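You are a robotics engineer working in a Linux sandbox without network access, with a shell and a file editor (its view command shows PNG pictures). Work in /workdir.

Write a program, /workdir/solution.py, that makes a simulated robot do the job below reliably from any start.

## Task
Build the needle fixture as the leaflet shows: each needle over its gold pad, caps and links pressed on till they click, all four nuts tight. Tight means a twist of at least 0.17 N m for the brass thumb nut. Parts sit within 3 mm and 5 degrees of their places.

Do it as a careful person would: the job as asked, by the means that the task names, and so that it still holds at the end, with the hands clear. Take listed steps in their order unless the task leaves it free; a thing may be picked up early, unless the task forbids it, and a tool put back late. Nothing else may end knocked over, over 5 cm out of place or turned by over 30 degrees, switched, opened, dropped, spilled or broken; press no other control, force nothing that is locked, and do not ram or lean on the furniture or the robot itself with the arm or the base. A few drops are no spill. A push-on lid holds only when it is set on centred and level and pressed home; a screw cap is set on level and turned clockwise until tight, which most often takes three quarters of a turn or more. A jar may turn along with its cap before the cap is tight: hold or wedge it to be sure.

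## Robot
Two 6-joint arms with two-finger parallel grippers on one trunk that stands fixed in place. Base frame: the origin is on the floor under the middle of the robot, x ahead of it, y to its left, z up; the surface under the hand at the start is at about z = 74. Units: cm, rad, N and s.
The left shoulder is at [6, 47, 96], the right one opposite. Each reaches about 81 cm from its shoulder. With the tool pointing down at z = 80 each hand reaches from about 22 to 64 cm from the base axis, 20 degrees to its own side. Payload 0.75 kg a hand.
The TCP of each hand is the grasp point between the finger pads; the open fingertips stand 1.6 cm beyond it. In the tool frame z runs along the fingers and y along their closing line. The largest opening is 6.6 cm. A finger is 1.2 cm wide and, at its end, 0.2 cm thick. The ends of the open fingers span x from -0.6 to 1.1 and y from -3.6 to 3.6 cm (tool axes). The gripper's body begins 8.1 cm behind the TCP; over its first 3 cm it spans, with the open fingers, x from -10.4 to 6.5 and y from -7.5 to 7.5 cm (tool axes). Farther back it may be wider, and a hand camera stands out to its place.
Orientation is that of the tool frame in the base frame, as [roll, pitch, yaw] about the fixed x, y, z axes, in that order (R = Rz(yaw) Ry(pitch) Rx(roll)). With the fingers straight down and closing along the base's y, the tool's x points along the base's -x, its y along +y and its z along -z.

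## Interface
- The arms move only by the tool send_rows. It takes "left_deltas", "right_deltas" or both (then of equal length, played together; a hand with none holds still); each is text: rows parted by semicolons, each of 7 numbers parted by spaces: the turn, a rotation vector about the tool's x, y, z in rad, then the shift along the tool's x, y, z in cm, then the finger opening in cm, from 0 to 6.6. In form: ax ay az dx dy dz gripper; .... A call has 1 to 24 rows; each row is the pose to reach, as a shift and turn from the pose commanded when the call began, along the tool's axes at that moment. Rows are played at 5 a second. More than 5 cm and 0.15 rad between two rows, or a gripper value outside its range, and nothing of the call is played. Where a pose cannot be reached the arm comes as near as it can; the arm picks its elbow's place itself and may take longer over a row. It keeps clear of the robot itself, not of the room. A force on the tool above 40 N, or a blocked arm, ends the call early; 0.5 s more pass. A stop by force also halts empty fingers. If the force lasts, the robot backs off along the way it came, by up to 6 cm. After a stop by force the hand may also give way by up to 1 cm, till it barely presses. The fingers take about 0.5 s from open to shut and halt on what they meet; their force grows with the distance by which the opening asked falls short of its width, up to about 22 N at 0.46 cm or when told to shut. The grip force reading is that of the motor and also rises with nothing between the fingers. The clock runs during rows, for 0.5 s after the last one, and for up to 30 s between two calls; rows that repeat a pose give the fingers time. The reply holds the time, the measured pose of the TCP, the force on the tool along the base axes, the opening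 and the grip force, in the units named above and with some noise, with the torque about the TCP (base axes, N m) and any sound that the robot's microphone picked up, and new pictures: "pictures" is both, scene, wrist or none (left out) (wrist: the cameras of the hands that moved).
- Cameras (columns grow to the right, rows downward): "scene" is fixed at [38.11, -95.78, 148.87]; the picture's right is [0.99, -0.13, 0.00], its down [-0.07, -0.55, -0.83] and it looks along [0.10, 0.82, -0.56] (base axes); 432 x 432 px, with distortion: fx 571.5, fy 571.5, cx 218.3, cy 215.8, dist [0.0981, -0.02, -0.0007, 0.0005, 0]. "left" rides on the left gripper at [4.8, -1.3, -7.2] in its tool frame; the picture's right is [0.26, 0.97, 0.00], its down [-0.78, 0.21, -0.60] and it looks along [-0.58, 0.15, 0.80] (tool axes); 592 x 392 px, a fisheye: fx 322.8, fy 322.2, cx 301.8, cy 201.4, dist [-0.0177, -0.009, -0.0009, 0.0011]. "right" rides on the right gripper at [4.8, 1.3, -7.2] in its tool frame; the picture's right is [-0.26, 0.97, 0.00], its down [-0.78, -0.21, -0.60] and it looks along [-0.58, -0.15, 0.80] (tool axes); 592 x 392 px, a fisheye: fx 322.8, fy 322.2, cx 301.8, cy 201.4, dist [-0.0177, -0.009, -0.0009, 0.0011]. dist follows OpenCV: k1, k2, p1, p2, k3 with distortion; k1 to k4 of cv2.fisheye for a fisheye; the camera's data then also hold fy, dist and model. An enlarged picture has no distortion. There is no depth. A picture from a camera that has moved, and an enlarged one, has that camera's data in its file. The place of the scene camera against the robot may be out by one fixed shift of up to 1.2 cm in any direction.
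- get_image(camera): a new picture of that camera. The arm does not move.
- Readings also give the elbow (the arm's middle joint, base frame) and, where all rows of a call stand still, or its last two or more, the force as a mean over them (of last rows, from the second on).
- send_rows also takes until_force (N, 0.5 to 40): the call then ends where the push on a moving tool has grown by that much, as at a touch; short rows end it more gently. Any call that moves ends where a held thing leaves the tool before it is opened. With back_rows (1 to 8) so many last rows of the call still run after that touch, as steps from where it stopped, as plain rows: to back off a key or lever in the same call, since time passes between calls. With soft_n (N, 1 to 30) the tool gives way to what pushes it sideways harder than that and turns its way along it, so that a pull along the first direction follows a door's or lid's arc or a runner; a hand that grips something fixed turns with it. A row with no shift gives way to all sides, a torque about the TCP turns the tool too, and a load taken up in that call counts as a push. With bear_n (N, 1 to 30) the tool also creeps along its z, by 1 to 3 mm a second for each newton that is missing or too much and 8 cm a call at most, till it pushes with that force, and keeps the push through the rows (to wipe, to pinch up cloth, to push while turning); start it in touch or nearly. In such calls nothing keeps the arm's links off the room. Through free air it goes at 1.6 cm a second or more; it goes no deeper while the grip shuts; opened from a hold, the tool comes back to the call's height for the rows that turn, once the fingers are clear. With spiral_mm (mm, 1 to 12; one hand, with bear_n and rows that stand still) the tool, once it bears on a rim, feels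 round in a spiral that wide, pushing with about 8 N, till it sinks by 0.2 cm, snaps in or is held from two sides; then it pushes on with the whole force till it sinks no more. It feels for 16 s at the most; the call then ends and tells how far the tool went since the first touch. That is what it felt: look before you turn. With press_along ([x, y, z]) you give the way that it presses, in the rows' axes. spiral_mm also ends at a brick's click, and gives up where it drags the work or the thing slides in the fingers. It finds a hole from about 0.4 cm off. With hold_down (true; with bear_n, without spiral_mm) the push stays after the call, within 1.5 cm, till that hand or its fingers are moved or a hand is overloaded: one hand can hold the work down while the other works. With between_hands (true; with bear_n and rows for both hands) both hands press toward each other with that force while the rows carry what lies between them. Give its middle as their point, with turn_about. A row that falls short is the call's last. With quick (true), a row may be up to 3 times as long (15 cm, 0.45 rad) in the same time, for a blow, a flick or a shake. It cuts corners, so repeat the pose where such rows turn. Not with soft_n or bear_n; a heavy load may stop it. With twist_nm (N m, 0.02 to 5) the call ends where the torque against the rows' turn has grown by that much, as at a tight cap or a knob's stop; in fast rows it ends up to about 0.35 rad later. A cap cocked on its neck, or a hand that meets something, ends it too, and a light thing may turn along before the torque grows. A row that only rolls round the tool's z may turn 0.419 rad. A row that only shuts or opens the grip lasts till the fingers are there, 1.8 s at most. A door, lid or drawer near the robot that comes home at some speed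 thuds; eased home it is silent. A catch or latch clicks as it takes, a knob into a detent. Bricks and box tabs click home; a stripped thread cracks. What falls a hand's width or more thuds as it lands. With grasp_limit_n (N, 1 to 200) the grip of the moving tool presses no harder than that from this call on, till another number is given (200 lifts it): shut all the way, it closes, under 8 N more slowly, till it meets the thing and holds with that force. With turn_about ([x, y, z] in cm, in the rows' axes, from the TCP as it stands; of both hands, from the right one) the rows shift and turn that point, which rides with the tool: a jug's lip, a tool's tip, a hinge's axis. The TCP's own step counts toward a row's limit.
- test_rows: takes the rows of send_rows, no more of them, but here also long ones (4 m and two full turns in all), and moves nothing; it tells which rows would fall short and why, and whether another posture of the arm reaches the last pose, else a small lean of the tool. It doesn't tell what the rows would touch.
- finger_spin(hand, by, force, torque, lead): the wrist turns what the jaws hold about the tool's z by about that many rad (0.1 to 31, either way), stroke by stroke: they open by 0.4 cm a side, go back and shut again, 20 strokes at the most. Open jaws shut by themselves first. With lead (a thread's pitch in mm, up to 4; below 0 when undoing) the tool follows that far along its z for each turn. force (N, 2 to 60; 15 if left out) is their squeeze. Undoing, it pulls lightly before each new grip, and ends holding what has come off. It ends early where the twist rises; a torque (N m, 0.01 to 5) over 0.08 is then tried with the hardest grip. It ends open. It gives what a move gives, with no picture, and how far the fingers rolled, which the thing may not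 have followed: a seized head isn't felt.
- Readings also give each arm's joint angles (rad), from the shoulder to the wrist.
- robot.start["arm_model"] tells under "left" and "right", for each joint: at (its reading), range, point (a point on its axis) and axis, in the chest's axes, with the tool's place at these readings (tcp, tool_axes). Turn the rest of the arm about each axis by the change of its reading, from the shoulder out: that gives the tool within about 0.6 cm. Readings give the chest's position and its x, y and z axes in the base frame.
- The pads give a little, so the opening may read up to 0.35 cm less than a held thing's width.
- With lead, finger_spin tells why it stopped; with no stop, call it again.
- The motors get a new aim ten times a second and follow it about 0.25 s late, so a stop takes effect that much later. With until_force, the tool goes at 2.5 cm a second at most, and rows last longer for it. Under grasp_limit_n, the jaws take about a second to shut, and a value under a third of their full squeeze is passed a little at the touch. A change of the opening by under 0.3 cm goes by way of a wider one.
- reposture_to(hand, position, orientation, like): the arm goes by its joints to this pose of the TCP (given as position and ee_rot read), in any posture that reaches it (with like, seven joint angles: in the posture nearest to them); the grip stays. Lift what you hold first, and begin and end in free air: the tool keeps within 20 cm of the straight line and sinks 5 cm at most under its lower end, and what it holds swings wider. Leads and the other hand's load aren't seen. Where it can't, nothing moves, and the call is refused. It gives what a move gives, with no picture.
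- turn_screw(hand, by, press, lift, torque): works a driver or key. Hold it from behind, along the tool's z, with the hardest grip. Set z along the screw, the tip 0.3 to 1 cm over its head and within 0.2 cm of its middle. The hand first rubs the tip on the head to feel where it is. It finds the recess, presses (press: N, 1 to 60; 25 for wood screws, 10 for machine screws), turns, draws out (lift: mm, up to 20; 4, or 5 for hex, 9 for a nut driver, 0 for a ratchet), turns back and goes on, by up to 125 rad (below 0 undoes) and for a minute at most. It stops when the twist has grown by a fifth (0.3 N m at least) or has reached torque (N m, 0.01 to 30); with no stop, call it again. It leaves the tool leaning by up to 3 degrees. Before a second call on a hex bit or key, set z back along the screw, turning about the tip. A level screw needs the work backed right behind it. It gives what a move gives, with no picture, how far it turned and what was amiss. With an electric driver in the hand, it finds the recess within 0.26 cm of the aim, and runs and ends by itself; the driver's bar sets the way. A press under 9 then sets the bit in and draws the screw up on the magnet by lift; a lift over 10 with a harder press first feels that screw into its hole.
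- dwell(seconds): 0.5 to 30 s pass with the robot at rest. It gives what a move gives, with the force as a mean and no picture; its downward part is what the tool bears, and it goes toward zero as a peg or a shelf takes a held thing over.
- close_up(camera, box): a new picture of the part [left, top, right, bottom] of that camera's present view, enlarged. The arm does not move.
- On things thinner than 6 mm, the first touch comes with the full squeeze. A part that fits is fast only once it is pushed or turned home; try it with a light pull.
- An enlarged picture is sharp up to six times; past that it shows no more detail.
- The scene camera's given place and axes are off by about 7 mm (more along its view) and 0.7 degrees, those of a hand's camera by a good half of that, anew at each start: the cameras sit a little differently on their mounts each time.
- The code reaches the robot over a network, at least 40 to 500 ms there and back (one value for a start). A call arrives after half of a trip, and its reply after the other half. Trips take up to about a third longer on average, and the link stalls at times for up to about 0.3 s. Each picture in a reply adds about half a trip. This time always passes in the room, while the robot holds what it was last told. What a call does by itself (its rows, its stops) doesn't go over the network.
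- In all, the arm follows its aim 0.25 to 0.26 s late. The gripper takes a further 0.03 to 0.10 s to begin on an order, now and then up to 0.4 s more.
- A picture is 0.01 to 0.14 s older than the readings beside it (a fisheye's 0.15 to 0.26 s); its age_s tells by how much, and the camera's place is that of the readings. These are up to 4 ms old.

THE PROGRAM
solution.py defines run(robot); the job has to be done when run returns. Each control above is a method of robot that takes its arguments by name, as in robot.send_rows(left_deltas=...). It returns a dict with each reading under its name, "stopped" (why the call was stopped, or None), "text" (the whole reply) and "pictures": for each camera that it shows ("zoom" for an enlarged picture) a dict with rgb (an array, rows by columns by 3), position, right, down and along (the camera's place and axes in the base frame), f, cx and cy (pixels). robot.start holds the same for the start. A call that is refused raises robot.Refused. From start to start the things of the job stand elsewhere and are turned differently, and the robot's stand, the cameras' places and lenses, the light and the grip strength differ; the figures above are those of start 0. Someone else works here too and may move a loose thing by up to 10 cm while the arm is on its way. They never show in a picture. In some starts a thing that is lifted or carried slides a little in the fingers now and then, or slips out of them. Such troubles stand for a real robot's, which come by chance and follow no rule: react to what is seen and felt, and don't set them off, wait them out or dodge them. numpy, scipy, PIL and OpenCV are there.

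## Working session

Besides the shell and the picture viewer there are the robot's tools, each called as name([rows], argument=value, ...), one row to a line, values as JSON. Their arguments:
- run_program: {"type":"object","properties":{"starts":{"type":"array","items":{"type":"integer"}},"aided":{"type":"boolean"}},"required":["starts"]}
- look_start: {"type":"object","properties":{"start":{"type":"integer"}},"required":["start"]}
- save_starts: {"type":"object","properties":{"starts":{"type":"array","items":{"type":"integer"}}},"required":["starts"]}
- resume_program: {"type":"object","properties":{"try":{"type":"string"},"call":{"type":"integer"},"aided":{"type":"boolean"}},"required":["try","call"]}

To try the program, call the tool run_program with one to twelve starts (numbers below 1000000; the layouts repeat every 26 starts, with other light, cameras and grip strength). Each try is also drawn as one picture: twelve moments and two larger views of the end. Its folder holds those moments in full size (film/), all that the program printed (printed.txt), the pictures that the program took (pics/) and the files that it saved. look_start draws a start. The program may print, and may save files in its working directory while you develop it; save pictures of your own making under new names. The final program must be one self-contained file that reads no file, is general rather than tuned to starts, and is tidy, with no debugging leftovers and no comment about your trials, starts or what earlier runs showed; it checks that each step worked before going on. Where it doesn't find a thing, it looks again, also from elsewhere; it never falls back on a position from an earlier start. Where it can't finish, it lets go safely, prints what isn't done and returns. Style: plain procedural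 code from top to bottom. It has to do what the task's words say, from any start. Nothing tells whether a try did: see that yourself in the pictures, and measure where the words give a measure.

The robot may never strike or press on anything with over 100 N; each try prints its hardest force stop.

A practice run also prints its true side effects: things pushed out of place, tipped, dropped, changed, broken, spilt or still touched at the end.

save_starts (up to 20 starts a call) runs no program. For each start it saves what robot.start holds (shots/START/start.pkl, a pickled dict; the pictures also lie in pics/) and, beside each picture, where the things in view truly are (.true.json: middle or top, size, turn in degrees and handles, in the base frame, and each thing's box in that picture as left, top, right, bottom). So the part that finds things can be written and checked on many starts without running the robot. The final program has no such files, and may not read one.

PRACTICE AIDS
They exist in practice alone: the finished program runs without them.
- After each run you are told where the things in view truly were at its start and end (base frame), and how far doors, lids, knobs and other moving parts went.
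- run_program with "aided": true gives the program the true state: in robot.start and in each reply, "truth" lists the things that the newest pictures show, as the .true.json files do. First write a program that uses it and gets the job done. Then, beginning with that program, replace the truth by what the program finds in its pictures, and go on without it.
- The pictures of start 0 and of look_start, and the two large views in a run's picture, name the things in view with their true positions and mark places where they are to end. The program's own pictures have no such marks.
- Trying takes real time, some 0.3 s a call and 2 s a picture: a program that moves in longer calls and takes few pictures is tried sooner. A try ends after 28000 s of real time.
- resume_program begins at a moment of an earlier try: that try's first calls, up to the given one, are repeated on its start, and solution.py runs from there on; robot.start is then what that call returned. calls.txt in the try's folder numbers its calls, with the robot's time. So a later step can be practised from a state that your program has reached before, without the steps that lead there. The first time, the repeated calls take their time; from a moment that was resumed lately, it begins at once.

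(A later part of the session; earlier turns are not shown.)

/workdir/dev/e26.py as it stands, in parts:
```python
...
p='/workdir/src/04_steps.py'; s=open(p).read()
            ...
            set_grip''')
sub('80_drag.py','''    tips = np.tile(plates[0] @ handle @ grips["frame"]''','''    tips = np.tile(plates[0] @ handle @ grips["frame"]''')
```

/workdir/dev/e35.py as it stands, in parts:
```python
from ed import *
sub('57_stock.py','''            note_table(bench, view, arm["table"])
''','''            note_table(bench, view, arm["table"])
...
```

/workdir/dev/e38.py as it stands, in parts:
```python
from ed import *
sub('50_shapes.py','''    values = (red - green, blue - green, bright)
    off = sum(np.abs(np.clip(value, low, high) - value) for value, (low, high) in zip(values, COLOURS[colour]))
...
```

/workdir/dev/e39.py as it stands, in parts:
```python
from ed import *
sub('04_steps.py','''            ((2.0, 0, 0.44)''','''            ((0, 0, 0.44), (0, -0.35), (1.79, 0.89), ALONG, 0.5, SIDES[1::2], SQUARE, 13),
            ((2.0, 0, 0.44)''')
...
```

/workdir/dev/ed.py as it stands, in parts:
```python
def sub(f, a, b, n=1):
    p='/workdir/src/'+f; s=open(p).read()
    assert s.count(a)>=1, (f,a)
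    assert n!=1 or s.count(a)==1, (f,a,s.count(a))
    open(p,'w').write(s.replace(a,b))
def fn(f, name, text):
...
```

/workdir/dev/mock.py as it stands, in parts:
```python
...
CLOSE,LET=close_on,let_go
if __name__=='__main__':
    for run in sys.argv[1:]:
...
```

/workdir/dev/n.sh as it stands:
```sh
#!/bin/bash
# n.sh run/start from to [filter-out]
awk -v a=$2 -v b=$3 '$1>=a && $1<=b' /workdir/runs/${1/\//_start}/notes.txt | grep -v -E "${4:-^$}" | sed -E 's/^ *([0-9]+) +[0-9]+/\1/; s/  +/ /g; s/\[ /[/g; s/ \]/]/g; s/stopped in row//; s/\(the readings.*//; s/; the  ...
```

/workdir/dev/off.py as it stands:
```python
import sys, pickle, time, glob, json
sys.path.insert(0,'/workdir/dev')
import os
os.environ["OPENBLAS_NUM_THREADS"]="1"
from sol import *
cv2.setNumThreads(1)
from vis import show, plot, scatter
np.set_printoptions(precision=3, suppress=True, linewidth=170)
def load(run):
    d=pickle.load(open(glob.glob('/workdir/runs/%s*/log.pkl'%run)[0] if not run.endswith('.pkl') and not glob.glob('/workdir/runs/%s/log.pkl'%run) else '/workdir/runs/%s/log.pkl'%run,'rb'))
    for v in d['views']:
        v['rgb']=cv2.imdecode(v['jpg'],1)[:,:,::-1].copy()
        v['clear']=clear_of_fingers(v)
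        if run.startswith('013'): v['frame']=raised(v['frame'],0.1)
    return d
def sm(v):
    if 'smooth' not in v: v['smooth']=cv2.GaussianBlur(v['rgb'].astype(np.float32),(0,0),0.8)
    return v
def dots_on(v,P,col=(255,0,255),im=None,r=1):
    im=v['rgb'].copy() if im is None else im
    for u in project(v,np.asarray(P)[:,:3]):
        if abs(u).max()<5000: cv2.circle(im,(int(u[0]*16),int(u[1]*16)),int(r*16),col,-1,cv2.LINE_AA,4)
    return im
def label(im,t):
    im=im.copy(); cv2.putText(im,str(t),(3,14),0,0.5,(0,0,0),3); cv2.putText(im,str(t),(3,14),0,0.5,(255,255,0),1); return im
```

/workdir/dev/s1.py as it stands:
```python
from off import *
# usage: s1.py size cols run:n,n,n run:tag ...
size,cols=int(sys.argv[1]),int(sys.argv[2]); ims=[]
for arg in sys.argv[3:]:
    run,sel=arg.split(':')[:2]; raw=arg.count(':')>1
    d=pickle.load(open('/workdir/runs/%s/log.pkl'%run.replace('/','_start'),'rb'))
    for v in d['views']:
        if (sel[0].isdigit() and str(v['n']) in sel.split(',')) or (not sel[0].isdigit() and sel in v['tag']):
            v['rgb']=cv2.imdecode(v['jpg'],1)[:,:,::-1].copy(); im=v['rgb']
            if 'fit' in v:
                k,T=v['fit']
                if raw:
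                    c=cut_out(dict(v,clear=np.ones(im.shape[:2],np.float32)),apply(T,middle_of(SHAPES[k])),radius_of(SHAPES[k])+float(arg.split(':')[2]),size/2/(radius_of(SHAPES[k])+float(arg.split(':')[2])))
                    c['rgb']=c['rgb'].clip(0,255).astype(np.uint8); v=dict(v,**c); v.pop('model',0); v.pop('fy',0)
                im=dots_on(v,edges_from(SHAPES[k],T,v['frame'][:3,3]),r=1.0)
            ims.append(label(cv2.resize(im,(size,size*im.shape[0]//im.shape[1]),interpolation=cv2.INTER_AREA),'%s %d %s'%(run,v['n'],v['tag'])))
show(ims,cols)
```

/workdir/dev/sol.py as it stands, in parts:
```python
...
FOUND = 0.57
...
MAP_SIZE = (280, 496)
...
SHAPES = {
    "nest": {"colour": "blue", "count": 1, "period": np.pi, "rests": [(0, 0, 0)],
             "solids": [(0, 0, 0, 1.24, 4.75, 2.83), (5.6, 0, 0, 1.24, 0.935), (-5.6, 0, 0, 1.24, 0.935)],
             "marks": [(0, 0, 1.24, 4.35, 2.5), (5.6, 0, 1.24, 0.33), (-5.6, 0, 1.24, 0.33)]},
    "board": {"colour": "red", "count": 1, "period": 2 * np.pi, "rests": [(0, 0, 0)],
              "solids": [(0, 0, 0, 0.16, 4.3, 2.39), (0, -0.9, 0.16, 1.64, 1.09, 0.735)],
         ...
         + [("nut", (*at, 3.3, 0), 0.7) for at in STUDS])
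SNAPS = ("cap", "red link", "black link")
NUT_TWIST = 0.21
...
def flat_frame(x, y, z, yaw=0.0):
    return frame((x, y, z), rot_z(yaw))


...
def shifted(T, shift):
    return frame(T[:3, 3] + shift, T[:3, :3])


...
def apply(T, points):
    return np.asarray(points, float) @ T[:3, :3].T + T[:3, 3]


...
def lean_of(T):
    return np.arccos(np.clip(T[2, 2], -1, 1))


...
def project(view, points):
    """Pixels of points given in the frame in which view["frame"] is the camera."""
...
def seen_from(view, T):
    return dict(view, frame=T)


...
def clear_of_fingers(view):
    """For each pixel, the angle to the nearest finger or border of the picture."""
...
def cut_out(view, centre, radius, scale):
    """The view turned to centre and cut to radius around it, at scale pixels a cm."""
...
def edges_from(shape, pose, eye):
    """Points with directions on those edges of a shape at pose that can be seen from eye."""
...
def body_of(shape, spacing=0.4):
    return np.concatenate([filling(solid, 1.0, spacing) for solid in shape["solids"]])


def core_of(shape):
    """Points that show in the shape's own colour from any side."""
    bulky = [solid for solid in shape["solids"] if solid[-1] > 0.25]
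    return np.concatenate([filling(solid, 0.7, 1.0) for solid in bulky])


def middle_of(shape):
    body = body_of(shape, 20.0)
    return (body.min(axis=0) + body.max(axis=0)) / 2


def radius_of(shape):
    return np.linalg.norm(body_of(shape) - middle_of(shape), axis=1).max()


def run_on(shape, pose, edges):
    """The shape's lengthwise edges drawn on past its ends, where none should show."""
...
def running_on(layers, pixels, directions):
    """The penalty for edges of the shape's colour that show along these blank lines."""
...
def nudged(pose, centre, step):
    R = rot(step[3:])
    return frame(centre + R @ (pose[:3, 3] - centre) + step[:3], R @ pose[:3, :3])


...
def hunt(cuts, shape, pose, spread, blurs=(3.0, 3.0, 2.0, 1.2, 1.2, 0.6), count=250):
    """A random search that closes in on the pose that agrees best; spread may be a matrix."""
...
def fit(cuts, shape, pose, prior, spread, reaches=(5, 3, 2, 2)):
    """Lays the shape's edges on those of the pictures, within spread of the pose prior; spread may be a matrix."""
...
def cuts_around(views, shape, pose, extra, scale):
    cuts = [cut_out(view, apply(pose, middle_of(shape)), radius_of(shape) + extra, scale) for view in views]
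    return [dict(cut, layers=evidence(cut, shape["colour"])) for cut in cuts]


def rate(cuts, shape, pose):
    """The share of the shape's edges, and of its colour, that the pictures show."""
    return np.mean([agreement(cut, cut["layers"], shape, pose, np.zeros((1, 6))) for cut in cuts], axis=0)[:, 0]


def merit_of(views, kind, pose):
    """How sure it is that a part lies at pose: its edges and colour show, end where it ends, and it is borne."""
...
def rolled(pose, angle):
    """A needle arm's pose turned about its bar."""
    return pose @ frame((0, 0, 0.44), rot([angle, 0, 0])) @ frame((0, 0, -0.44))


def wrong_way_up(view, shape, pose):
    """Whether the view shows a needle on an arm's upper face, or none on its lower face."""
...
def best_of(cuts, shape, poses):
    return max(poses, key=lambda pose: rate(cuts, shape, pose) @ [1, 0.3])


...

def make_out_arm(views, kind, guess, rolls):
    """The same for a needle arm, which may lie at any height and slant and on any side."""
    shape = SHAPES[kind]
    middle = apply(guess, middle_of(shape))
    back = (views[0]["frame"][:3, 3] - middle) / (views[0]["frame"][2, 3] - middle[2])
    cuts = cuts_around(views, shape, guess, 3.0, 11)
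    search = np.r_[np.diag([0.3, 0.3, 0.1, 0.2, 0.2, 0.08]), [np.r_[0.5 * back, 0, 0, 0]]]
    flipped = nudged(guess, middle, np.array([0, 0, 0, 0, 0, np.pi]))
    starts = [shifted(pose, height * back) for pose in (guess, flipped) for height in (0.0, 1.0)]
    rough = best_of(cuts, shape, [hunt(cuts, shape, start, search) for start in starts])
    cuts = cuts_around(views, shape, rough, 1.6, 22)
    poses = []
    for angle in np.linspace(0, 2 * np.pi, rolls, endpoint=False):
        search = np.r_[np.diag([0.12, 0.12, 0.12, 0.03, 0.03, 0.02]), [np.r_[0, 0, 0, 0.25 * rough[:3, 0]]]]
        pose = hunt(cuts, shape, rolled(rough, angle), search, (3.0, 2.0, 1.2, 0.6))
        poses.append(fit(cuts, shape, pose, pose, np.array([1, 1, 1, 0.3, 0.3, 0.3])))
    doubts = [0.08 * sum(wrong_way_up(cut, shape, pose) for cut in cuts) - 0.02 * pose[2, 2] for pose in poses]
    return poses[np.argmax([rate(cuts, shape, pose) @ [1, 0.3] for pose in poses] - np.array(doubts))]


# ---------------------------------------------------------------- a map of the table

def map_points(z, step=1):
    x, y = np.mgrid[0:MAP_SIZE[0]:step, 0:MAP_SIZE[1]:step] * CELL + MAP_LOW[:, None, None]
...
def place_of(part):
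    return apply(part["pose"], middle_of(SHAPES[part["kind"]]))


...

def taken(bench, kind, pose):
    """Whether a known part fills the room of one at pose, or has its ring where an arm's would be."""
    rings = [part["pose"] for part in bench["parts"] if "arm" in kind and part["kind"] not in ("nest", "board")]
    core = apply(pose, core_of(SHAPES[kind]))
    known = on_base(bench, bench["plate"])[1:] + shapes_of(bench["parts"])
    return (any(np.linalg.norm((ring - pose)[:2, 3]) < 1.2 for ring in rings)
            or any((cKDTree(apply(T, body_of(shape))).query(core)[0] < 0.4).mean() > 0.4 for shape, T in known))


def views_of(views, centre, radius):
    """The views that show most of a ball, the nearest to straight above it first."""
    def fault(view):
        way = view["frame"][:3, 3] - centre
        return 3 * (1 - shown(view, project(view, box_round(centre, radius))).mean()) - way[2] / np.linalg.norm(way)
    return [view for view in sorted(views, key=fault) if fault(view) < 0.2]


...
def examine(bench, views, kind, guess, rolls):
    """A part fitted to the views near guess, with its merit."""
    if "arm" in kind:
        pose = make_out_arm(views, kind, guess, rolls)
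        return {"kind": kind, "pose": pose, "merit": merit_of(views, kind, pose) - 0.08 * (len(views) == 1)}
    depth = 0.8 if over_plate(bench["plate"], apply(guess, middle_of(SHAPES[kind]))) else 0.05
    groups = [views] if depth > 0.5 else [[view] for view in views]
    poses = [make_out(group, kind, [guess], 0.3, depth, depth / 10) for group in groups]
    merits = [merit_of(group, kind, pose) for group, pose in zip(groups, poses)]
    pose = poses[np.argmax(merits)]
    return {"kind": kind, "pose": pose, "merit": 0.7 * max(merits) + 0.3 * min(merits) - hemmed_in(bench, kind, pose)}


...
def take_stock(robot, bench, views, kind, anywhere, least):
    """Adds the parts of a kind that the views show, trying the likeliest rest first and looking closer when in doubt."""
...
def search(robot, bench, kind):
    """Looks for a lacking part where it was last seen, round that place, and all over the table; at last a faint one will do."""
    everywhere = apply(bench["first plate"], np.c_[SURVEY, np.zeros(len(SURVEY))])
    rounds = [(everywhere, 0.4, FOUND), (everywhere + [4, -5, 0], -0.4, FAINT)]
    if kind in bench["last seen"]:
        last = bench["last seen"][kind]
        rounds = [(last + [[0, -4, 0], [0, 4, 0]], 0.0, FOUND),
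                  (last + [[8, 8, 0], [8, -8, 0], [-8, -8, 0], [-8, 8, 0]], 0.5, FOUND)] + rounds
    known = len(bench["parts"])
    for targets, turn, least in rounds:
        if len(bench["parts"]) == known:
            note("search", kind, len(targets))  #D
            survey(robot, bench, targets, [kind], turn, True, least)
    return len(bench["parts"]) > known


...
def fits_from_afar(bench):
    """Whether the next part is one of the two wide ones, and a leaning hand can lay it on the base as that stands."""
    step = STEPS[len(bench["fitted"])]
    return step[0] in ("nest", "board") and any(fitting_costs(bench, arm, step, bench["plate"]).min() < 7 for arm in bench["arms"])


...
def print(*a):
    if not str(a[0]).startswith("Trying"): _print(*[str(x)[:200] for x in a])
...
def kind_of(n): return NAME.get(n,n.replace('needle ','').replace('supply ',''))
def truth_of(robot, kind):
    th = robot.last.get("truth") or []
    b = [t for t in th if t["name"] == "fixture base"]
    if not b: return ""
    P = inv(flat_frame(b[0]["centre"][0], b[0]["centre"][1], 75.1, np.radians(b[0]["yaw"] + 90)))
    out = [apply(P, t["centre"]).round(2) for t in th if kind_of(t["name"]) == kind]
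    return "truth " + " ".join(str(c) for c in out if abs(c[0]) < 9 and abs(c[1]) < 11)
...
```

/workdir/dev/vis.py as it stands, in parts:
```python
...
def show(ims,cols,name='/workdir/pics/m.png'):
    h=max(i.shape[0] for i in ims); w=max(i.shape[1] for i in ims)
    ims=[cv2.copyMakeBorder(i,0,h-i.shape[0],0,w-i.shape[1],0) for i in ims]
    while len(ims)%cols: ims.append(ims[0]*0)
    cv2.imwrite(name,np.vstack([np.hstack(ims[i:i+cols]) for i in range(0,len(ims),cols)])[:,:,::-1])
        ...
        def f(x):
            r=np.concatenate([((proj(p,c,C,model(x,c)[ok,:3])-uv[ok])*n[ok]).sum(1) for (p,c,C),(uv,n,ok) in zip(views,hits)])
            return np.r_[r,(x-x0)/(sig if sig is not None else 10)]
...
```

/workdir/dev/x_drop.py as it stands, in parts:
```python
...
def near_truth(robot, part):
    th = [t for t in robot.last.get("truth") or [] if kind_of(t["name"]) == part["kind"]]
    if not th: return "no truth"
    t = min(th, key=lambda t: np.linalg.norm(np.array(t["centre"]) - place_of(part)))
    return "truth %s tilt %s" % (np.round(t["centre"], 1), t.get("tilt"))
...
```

```bash
cd /workdir/dev; W=140 ./n.sh 024/33 325 420 "blotch|settle"; W=140 ./n.sh 024/33 420 700 "blotch|settle" | tr '\n' ';'
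```

```text
328 seen #95 0.90 [0.02 0.06 0.] [0. 0. -0.6]
331 at grip [-0.09 -0.14 0.2]
332 shut 0.99 of 1.08
336 dots #96 28 [0.11 0.03 -0.01] [0. 0. -0.]
336 in hand #96 [0.43 0.27 0.46 0.74] w 0.99 [-0.01 -0. 0.09 0. -4.2 0.]
343 dots #97 15 [-0.03 0.01 -0.01] [-0.1 0.1 0.]
343 in hand #97 [0.67 0.64 0.59 0.7] w 0.99 [-0.09 -0.04 0.08 -0. -15.5 0.]
343 off [0.11 0.15 1.41]
350 dots #98 12 [0.03 -0.01 -0.] [-0. 0.1 -0.]
350 in hand #98 [0.67 0.64 0.39 0.37] w 0.99 [-0.1 -0.07 0.08 -0. -15.5 0.]
350 off [-0. 0.09 1.43]
351 sink to 0.55 [0.18 0.2 1.24] w 0.99 F [1. 2. 15.] Mz -0.04 
353 dots #99 13 [-0. -0. 0.02] [-0.1 0.1 -0.]
353 in hand #99 [0.66 0.64 0.64 0.26] w 0.99 [-0.09 -0.07 0.08 -0. -15.5 0.]
357 dots #100 12 [0.02 0.01 -0.01] [-0. 0.1 0.]
357 in hand #100 [0.69 0.66 0.66 0.28] w 0.99 [-0.09 -0.07 0.08 -0. -15.5 0.]
357 off [-0.02 0.09 1.57]
358 sink to 0.55 [0.05 -0.26 0.63] w 0.99 F [-2. -4. 4.] Mz -0.04 
359 press 8 [0.01 -0.21 0.38] w 0.99 F [-6. -8. 8.] Mz 0.05 
360 press 14 [0.02 -0.21 0.35] w 0.99 F [-2. -4. 16.] Mz -0.01 
361 press 19 [0.04 -0.22 0.33] w 0.99 F [-4. -7. 23.] Mz 0.04 
362 press 23 [0.05 -0.22 0.34] w 0.99 F [2. 2. 26.] Mz -0.02 
363 press 27 [0.05 -0.25 0.31] w 0.99 F [-2. -3. 27.] Mz 0.01 
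364 press 31 [-0.06 -0.48 -0.04] w 1.03 F [-3. -4. 27.] Mz 0.05 
367 dots #101 13 [-0.01 0.02 -0.01] [0.1 0.1 0.]
367 in hand #101 [0.49 0.48 0.48 0.47] w 0.97 [0.22 0.02 0.1 0. 0.1 0.]
371 dots #102 17 [-0. -0.03 0.01] [-0.1 0.1 -0.]
371 in hand #102 [0.48 0.3 0.31 0.38] w 0.97 [0.21 0.02 0.1 0. 0.1 0.]
371 off [-0.03 0.11 1.56]
372 sink to 0.55 [0.02 0.08 0.57] w 0.97 F [1. 1. 1.] Mz -0.06 
373 press 8 [-0.08 0.12 0.32] w 0.97 F [1. 2. 6.] Mz 0.01 
374 press 14 [-0.08 0.12 0.24] w 0.97 F [0. 1. 16.] Mz 0.08 
375 press 19 [-0.07 0.13 0.22] w 0.97 F [0. 1. 21.] Mz 0.02 
376 press 23 [-0.07 0.12 0.21] w 0.97 F [0. 0. 23.] Mz 0.11 
377 press 27 [-0.05 0.13 0.18] w 0.97 F [3. 4. 27.] Mz 0.09 
378 press 31 [-0.05 0.19 0.07] w 0.98 F [4. 5. 28.] Mz 0.11 
383 dots #103 27 [-0. -0.02 0.01] [-0.1 0. -0.]
383 check #103 0.35 [-0.19 0.35 0.] [0. -0. -11.3] truth 
385 dots #104 37 [0.02 0.03 0.] [-0. -0.1 0.]
385 check #104 0.51 [0.83 0.09 0.] [0. -0. 2.3] truth 
387 dots #105 24 [-0.05 -0. -0.01] [-0.1 0.1 0.]
387 check #105 0.19 [0.22 0.21 -0.] [-0. 0. 4.2] truth 
387 TROUBLE the black link isn't in place 
387 search black link 2
397 inspect black link 0.58 -> 0.31 [33.7 -19. 76.7] lean 3
397 search black link 4
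413 inspect black link 0.60 -> 0.31 [33.6 -19. 76.7] lean 1
417 inspect black link 0.49 -> 0.29 [33.6 -19. 76.7] lean 1
417 search black link 14
472 inspect black link 0.40 -> 0.37 [46.1 12.4 75.5] lean 0;472 search black link 14;527 inspect black link 0.63 -> 0.35 [33.7 -19. 76.7] lean 4;534 inspect black link 0.40 -> 0.35 [46.1 12.5 75.5] lean 0;534 search black link 2;547 inspect black link 0.42 -> 0.32 [33.6 -18.9 76.6] lean 6;547 search black link 4;563 inspect black link 0.48 -> 0.35 [33.6 -19. 76.7] lean 2;563 search black link 14;618 inspect black link 0.47 -> 0.35 [46.1 12.5 75.5] lean 0;618 search black link 14;673 inspect black link 0.54 -> 0.35 [33.7 -19. 76.6] lean 4;680 inspect black link 0.39 -> 0.38 [46.1 12.5 75.5] lean 0;680 STOPPED Traceback (most recent call last):;
```

```bash
cd /workdir/dev; python3 s1.py 300 4 024/33:95,96,97,98,99,100,101,102,103,104,105:1.3
```

```text
(no output)
```

View /workdir/pics/m.png

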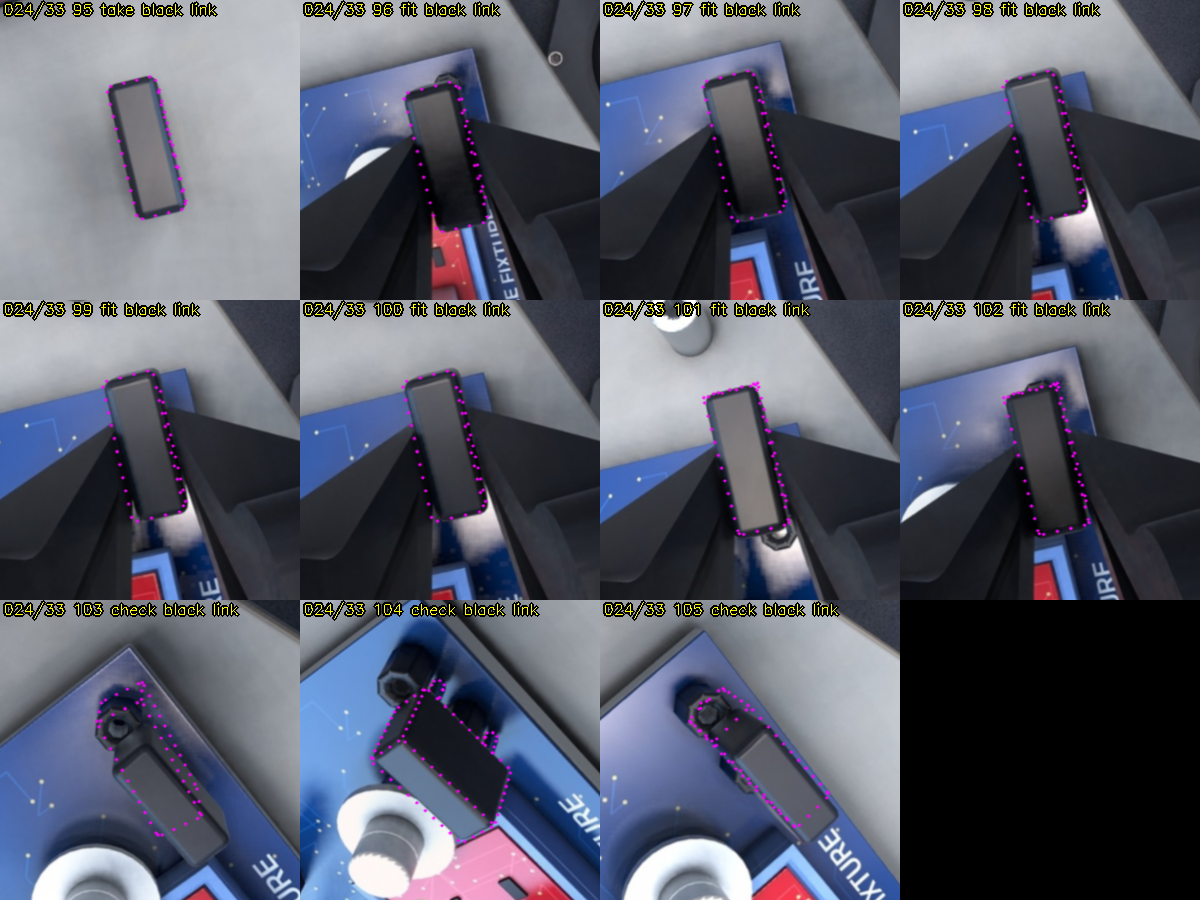

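```bash
cd /workdir/dev; cat > y8.py <<'E'
from off import *
# y8.py run:n,n,n ... : hand-fixed crops
ims=[]
for arg in sys.argv[1:]:
    run,sel=arg.split(':'); d=pickle.load(open('/workdir/runs/%s/log.pkl'%run.replace('/','_start'),'rb')); c0=None
    for n in map(int,sel.split(',')):
        v=d['views'][n]; v['rgb']=cv2.imdecode(v['jpg'],1)[:,:,::-1].copy(); v['clear']=np.ones(v['rgb'].shape[:2],np.float32)
        k,T=v['fit']; own=seen_from(v,inv(v['tip'])); P=inv(v['frame']@v['tip'])@T
        if c0 is None: c0=apply(v['held']['pose'],middle_of(SHAPES[k]))
        R=radius_of(SHAPES[k])+0.4; c=cut_out(own,c0,R,195/R); c['rgb']=(255*(c['rgb'].clip(0,255)/255)**0.6).astype(np.uint8)
        ims.append(label(dots_on(c,edges_from(SHAPES[k],P,c['frame'][:3,3]),r=0.8)[:390,:390],'%s %d'%(run,n)))
show(ims,3)
E
python3 y8.py 024/33:96,97,98,100,101,102
```

```text
(no output)
```

View /workdir/pics/m.png

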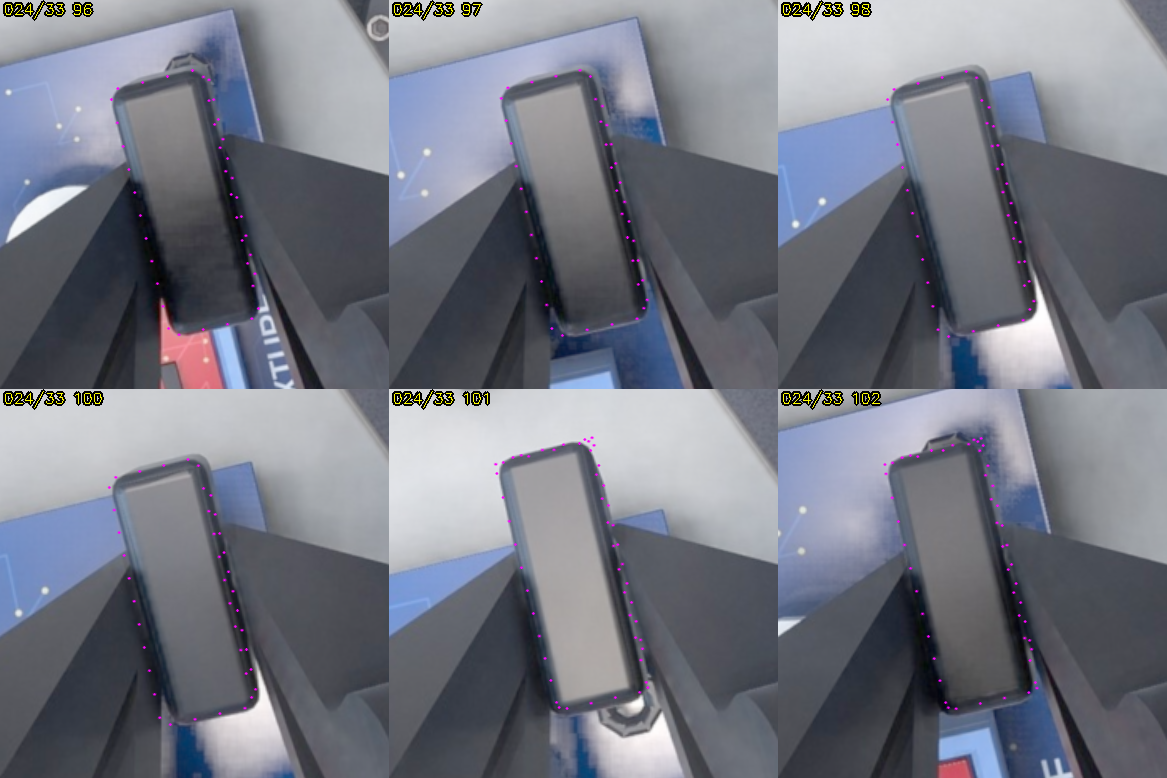

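```bash
cd /workdir/dev; F="blotch|settle|dots"; W=140 ./n.sh 024/13 262 420 "$F" | head -32; echo; W=140 ./n.sh 024/13 672 830 "$F" | tr '\n' ';'; echo;  echo; W=140 ./n.sh 024/43 90 240 "$F" | grep -E "black arm|search" | tr '\n' ';'; W=140 ./n.sh 024/43 669 790 "$F" | tr '\n' ';'; echo; echo; W=140 ./n.sh 024/15 90 360 "$F" | grep -E "black arm|search|seen|stock" | tr '\n' ';'
```

```text
263 drag plan 12.0 right 26 [38.2 -10.3] -10 ['pillar', 'pillar', 'pillar']
263 relay cost 4.1
263 take pillar right [53.3 -8.2 75.2] lean 17 x 0.0 w 1.58 span 1.58 cost 0.0
266 seen #84 0.82 [-0.04 0.01 -0.] [0. -0. 0.]
269 at grip [0.13 0.01 0.05]
270 shut 1.51 of 1.58
271 put pillar [32.5 6.8 74.] lean 0 cost 4.4
272 TROUBLE  9 (right hand): the held thing left the tool
273 search pillar 2
284 search pillar 4
302 search pillar 14
354 inspect pillar 0.55 -> 0.24 [76.4 18.5 75.2] lean 0
361 inspect pillar 0.40 -> 0.56 [41.1 -13.5 74.8] lean 90
361 search pillar 14
413 inspect pillar 0.44 -> 0.08 [49.4 -1.4 74.9] lean 20
417 inspect pillar 0.41 -> 0.26 [73.2 -21.8 74.8] lean 90

672 check #207 0.77 [0.09 0.07 0.] [-0. -0. 0.] truth [5.18 -2.34 1.2] [1.89 -10.73 -0.4] [5.21 7.32 1.2] [5.16 2.43 1.2];672 FITTED pillar True;672 search pillar 2;681 search pillar 4;706 inspect pillar 0.42 -> 0.30 [36.6 -21.3 74.8] lean 90;706 search pillar 14;761 inspect pillar 0.54 -> 0.24 [74.3 15.7 75.2] lean 0;765 inspect pillar 0.53 -> 0.51 [70.5 30.4 75.2] lean 0;765 search pillar 14;817 inspect pillar 0.41 -> 0.33 [45.5 32.8 74.8] lean 90;821 inspect pillar 0.38 -> 0.32 [44.6 25.5 74.8] lean 90;821 STOPPED Traceback (most recent call last):;

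106 search black arm 14;161 inspect black arm 0.50 -> 0.39 [48.6 -1.1 76.2] lean 90;168 inspect black arm 0.40 -> 0.15 [53.7 3.9 76.1] lean 104;172 inspect black arm 0.40 -> 0.28 [39.7 17.9 75.7] lean 53;172 search black arm 14;227 inspect black arm 0.52 -> 0.31 [49.2 -0.8 76.2] lean 97;231 inspect black arm 0.42 -> 0.32 [66.2 -8.4 76.4] lean 65;235 inspect black arm 0.41 -> 0.33 [67.4 -8.6 76.6] lean 113;669 check #196 0.77 [0.04 0.02 0.] [0. 0. 0.2] truth [2.17 -1.86 2.2];669 FITTED green arm True;669 search black arm 14;721 inspect black arm 0.39 -> 0.24 [65.2 -29. 76.9] lean 52;721 search black arm 14;773 inspect black arm 0.44 -> 0.34 [66.1 -8.4 76.6] lean 66;777 inspect black arm 0.44 -> 0.32 [66.1 -8.3 76.6] lean 64;781 inspect black arm 0.42 -> 0.22 [54.9 -2.4 74.1] lean 57;785 inspect black arm 0.40 -> 0.36 [66.2 -8.4 76.4] lean 63;785 STOPPED Traceback (most recent call last):;

108 inspect black arm 0.44 -> 0.41 [47.9 18.8 75.3] lean 97;112 inspect black arm 0.40 -> 0.41 [34.1 34.4 74.6] lean 100;116 inspect black arm 0.39 -> 0.40 [46. 6. 76.3] lean 178;120 inspect black arm 0.38 -> 0.47 [45.5 6.4 74.9] lean 3;120 stock nest:0.70 board:0.80 cap:0.69 cap:0.67 pillar:0.84 pillar:0.83 pillar:0.81 pillar:0.73 nut:0.84 nut:0.81 nut:0.79 nut:0.78 red_lin;120 search black arm 14;178 inspect black arm 0.56 -> 0.46 [45.7 6.3 76.3] lean 177;182 inspect black arm 0.55 -> 0.50 [45.6 6.4 76.3] lean 177;189 inspect black arm 0.57 -> 0.42 [71.3 -6.4 76.2] lean 141;196 inspect black arm 0.53 -> 0.47 [45.9 6. 74.9] lean 3;200 inspect black arm 0.42 -> 0.42 [48. 20. 75.4] lean 73;207 inspect black arm 0.39 -> 0.42 [71.3 -5.8 76.2] lean 144;207 search black arm 14;262 inspect black arm 0.47 -> 0.39 [47.9 18.8 75.3] lean 104;266 inspect black arm 0.47 -> 0.49 [45.5 6.4 75.] lean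 2;266 take black arm right [45.5 6.4 75.] lean 15 x 0.0 w 1.79 span 1.79 cost 0.0;271 seen #132 0.64 [-0.03 0.04 0.03] [-0.2 0.3 -0.8];276 put black arm [40.8 -18.5 74.1] lean 9 cost 26.0;285 seen #134 0.83 [-0.03 -0.02 -0.] [0. 0. 0.1];310 seen #139 0.94 [0.01 0.03 -0.] [-0. 0. 0.];327 drag plan 11.0 right 20 [42.4 -14.9] -5 ['pillar', 'pillar', 'pillar', 'nut', 'nut', 'black arm'];327 take black arm right [43. -21.4 74.6] lean 9 x 0.0 w 1.79 span 1.79 cost 0.0;329 seen #143 0.37 [0.08 -0.32 -0.01] [0.1 -0. 0.1];329 TROUBLE the black arm doesn't lie as it did ;329 search black arm 2;339 inspect black arm 0.77 -> 0.78 [44.3 -17.1 74.5] lean 9;339 drag plan 11.0 right 20 [42.4 -14.9] -5 ['pillar', 'pillar', 'pillar', 'nut', 'nut', 'black arm'];339 take black arm right [44.3 -17.1 74.5] lean 9 x 0.0 w 1.79 span 1.79 cost 0.0;341 seen #150 0.77 [-0.05 0.02 0.01] [-0.1 0.2 0.3];346 put black arm [59.3 -21.5 74.1] lean 9 cost 1.2;353 seen #152 0.85 [-0.02 0.02 -0.] [-0. 0. -0.];
```

```bash
cd /workdir/dev; cat > y9.py <<'E'
from off import *
# y9.py R run:x,y,z:from_call ... : the search views round a place
ims=[]; R=float(sys.argv[1])
for arg in sys.argv[2:]:
    run,c,a=arg.split(':'); c=np.array(c.split(','),float); d=pickle.load(open('/workdir/runs/%s/log.pkl'%run.replace('/','_start'),'rb'))
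    vs=[v for v in d['views'] if v['call']>=int(a) and ('target' in v or v['tag']=='inspect')]
    for v in vs: v['rgb']=cv2.imdecode(v['jpg'],1)[:,:,::-1].copy(); v['clear']=clear_of_fingers(v)
    for v in views_of(vs,c,R*0.6)[:8:2]:
        k=cut_out(v,c,R,150/R); ims.append(label(k['rgb'].clip(0,255).astype(np.uint8)[:300,:300],'%s %d %s c%d'%(run,v['n'],v['tag'],v['call'])))
    while len(ims)%4: ims.append(np.zeros((300,300,3),np.uint8))
show(ims,4)
E
python3 y9.py 5 024/13:39.3,-20.5,74.7:672 024/43:49,-1,75:0 024/15:41,6.5,75.2:0
```

```text
(no output)
```

View /workdir/pics/m.png

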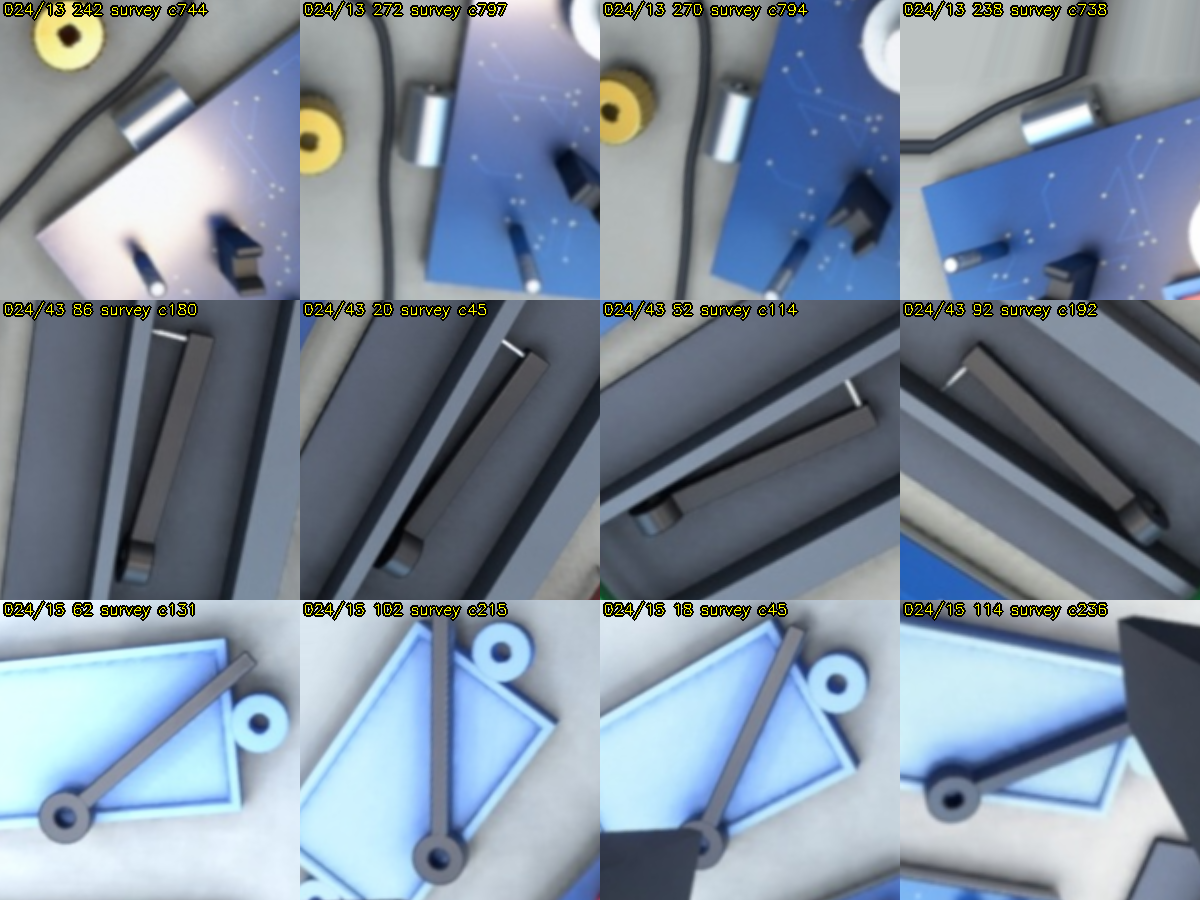

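```bash
cd /workdir/dev; cat > y10.py <<'E'
from off import *
def views_near(d,lo,hi,tag='inspect'):
    vs=[v for v in d['views'] if lo<=v['call']<=hi and v['tag']==tag]
    for v in vs:
        v['rgb']=cv2.imdecode(v['jpg'],1)[:,:,::-1].copy(); v['clear']=clear_of_fingers(v)
    return vs
def parts_of(views,kind,pose):
    shape=SHAPES[kind]; cuts=cuts_around(views,shape,pose,0.8*radius_of(shape),np.clip(100/radius_of(shape),18,30)); out=[]
    for cut in cuts:
        blanks=run_on(shape,pose,edges_from(shape,pose,cut['frame'][:3,3])); px=project(cut,blanks[:,:3])
        out.append(np.r_[rate([cut],shape,pose),running_on(cut['layers'],px,project(cut,blanks[:,:3]+0.01*blanks[:,3:])-px)])
    return np.array(out),cuts
if __name__=='__main__':
  ims=[]; kind='black arm'; shape=SHAPES[kind]
  ref=[p for p in pickle.load(open('/workdir/runs/023_start17/log.pkl','rb'))['snap']['ready']['parts'] if p['kind']==kind][0]['pose']
  ref15=[p for p in pickle.load(open('/workdir/runs/024_start15/log.pkl','rb'))['snap']['ready']['parts'] if p['kind']==kind][0]['pose']
  for run,calls,g in (('024_start43',(161,227),ref),('024_start15',(120,196),ref15)):
    d=pickle.load(open('/workdir/runs/%s/log.pkl'%run,'rb'))
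    for c in calls:
        vs=views_near(d,c-2,c)
        cuts=cuts_around(vs,shape,g,1.6,22)
        pose=best_of(cuts,shape,[fit(cuts,shape,p,p,np.array([1,1,1,.3,.3,.3])) for p in [hunt(cuts,shape,g,np.array([.25,.25,.15,.03,.03,.03]),(2.0,2.0,1.2,0.6)) for _ in range(4)]])
        o,cuts=parts_of(vs,kind,pose)
        print(run,c,apply(pose,middle_of(shape)),'%.2f'%merit_of(vs,kind,pose),o.round(2).tolist())
        for cut in cuts:
            k=dict(cut,rgb=cut['rgb'].clip(0,255).astype(np.uint8)); ims.append(cv2.resize(dots_on(k,edges_from(shape,pose,cut['frame'][:3,3]),r=0.6),(300,300)))
            L=cut['layers']; ims.append(cv2.resize((np.dstack([np.linalg.norm(L[...,:2],axis=2)]*2+[L[...,2]*.6+.3])*255).astype(np.uint8),(300,300)))
  show(ims,4)
E
python3 y10.py
```

```text
024_start43 161 [49.169 -0.998 75.006] 0.55 [[0.72, 0.82, 0.0], [0.43, 0.88, 0.04]]
024_start43 227 [49.147 -1.024 75.049] 0.56 [[0.74, 0.8, 0.01], [0.44, 0.88, 0.05]]
024_start15 120 [45.571  6.393 75.096] 0.46 [[0.49, 0.45, 0.0], [0.52, 0.4, 0.0]]
024_start15 196 [45.467  6.467 75.008] 0.51 [[0.51, 0.49, 0.0], [0.51, 0.29, 0.0]]
```

View /workdir/pics/m.png

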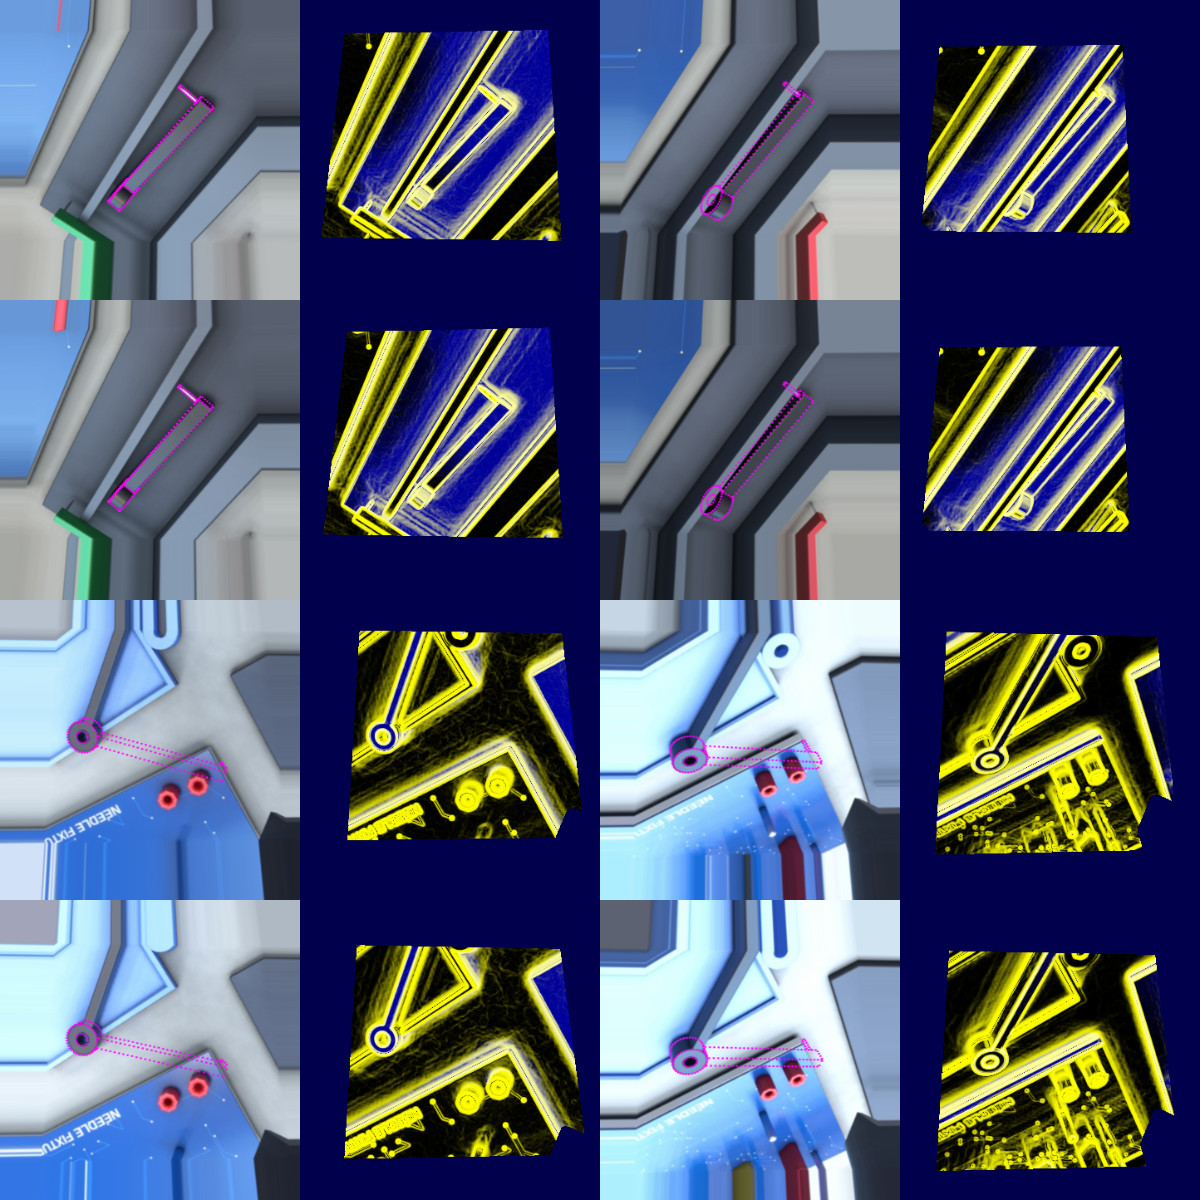

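```bash
cd /workdir/dev; cat > b1.py <<'E'
from off import *
import sol, multiprocessing as mp
KIND=sys.argv[1].replace('_',' ')
def prep(vs):
    for v in vs:
        if 'rgb' not in v: v['rgb']=cv2.imdecode(v['jpg'],1)[:,:,::-1].copy(); v['clear']=clear_of_fingers(v)
    return vs
def aim(v,z=75.2):
    T=v['frame']; w=T[:3,:3]@[(v['rgb'].shape[1]/2-v['cx'])/v['f'],(v['rgb'].shape[0]/2-v['cy'])/v['f'],1]; return T[:3,3]+w*(z-T[2,3])/w[2]
def one(f):
    run=f.split('/')[-2]; d=pickle.load(open(f,'rb')); b=d['snap'].get('ready')
    if not b: return run+' -'
    end=min([c for c in d['snap'] if c!='ready'] or [9999]); b['doubts']=[]; b['bare']=np.zeros(MAP_SIZE,bool); b['tried']=[]
    base=[t for t in d['truth'] if t['name']=='fixture base'][0]; tr=[t for t in d['truth'] if kind_of(t['name'])==KIND]
    if not tr: return run+' no truth'
    M=b['first plate']@inv(flat_frame(base['centre'][0],base['centre'][1],75.1,np.radians(base['yaw']+90))); c=apply(M,tr[0]['centre'])
    vs=prep([v for v in d['views'] if 'target' in v][:14]); ins=prep([v for v in d['views'] if v['tag']=='inspect' and v['call']<=end])
    b['parts']=[p for p in b['parts'] if p['kind']!=KIND]; log=[]
    def inspect(robot,bench,part):
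        near=[i for i in range(len(ins)-1) if all(np.linalg.norm((aim(v)-place_of(part))[:2])<3.0 for v in ins[i:i+2])]
        if not near: log.append('(%.2f no views, off %.1f)'%(part['merit'],np.linalg.norm(place_of(part)-c))); return dict(part,merit=part['merit']-0.15)
        r=examine(bench,ins[near[0]:near[0]+2],KIND,part['pose'],4); log.append('(%.2f off %.1f -> %.2f off %.1f)'%(part['merit'],np.linalg.norm(place_of(part)-c),r['merit'],np.linalg.norm(place_of(r)-c))); return r
    sol.inspect=inspect; t=time.time()
    take_stock(None,b,vs,KIND,False,FOUND)
    got=[p for p in b['parts'] if p['kind']==KIND]
    res='MISSING' if not got else '%s %.2f off %.2f lean %.0f'%('ok' if np.linalg.norm(place_of(got[0])-c)<0.6 else 'WRONG',got[0]['merit'],np.linalg.norm(place_of(got[0])-c),np.degrees(lean_of(got[0]['pose'])))
    return '%s %s %s %.0fs'%(run[1:].replace('_start','/'),res,' '.join(log) if 'ok' not in res or len(log)>1 else '',time.time()-t)
if __name__=='__main__':
    fs=[f for g in sys.argv[2:] for f in sorted(glob.glob('/workdir/runs/%s/log.pkl'%g.replace('/','_start')))]
    with mp.Pool(2) as p:
        for r in p.imap(one,fs): print(r,flush=True)
E
cat > e40.py <<'E'
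from ed import *
fn('57_stock.py','taken','''def taken(bench, kind, pose):
    """Whether a known part fills the room of one at pose, or has its ring where an arm's would be; arms lie on wide parts."""
    known = [(part["kind"], part["pose"]) for part in bench["parts"]]
    known += [(part["kind"], bench["plate"] @ part["goal"]) for part in bench["fitted"]]
    core = apply(pose, core_of(SHAPES[kind]))
    for other, T in known:
        if ("arm" in kind and other in WIDE) or ("arm" in other and kind in WIDE):
            continue
        if "arm" in kind and np.linalg.norm((T - pose)[:2, 3]) < 1.2:
            return True
        if (cKDTree(apply(T, body_of(SHAPES[other]))).query(core)[0] < 0.4).mean() > 0.4:
            return True
    return False
''')
sub('04_steps.py','SNAPS = (','WIDE = ("nest", "board")\nSNAPS = (')
sub('80_drag.py','step[0] in ("nest", "board")','step[0] in WIDE')
fn('50_shapes.py','make_out_arm','''def make_out_arm(views, kind, guess, rolls):
    """The same for a needle arm, which may lie at any height and slant and on any side."""
    shape = SHAPES[kind]
    middle = apply(guess, middle_of(shape))
    back = (views[0]["frame"][:3, 3] - middle) / (views[0]["frame"][2, 3] - middle[2])
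    cuts = cuts_around(views, shape, guess, 3.0, 11)
    search = np.r_[np.diag([0.3, 0.3, 0.1, 0.2, 0.2, 0.08]), [np.r_[0.5 * back, 0, 0, 0]]]
    flipped = nudged(guess, middle, np.array([0, 0, 0, 0, 0, np.pi]))
    starts = [shifted(pose, height * back) for pose in (guess, flipped) for height in (0.0, 1.0)]
    rough = best_of(cuts, shape, [hunt(cuts, shape, start, search) for start in starts])
    cuts = cuts_around(views, shape, rough, 2.0, 22)
    starts = [rolled(rough, angle) for angle in np.linspace(0, 2 * np.pi, rolls, endpoint=False)]
    starts += [shifted(rolled(guess, angle), height * back) for height in (-0.5, 0.0, 0.5)
               for angle in np.linspace(0, 2 * np.pi, min(rolls, 2), endpoint=False)]
    poses = []
    for start in starts:
        search = np.r_[np.diag([0.12, 0.12, 0.05, 0.03, 0.03, 0.02]), [np.r_[0.15 * back, 0, 0, 0]],
                       [np.r_[0, 0, 0, 0.25 * start[:3, 0]]]]
        pose = hunt(cuts, shape, start, search, (3.0, 2.0, 1.2, 0.6))
        poses.append(fit(cuts, shape, pose, pose, np.array([1, 1, 1, 0.3, 0.3, 0.3])))
    doubts = [0.08 * sum(wrong_way_up(cut, shape, pose) for cut in cuts) - 0.02 * pose[2, 2] for pose in poses]
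    return poses[np.argmax([rate(cuts, shape, pose) @ [1, 0.3] for pose in poses] - np.array(doubts))]
''')
sub('57_stock.py','''        return {"kind": kind, "pose": pose, "merit": merit_of(views, kind, pose) - 0.08 * (len(views) == 1)}''',
'''        merits = [merit_of([view], kind, pose) for view in views]
        return {"kind": kind, "pose": pose, "merit": 0.65 * max(merits) + 0.35 * min(merits) - 0.08 * (len(views) == 1)}''')
E
python3 e40.py; ./build.sh; time python3 b1.py black_arm '024/*' '023/*' '022/*'
```

```text
2509 solution.pyTraceback (most recent call last):
  File "/workdir/dev/b1.py", line 31, in <module>
    for r in p.imap(one,fs): print(r,flush=True)
                             ~~~~~^^^^^^^^^^^^^^
TypeError: print() got an unexpected keyword argument 'flush'

real	0m15.990s
user	0m29.212s
sys	0m1.056s
```

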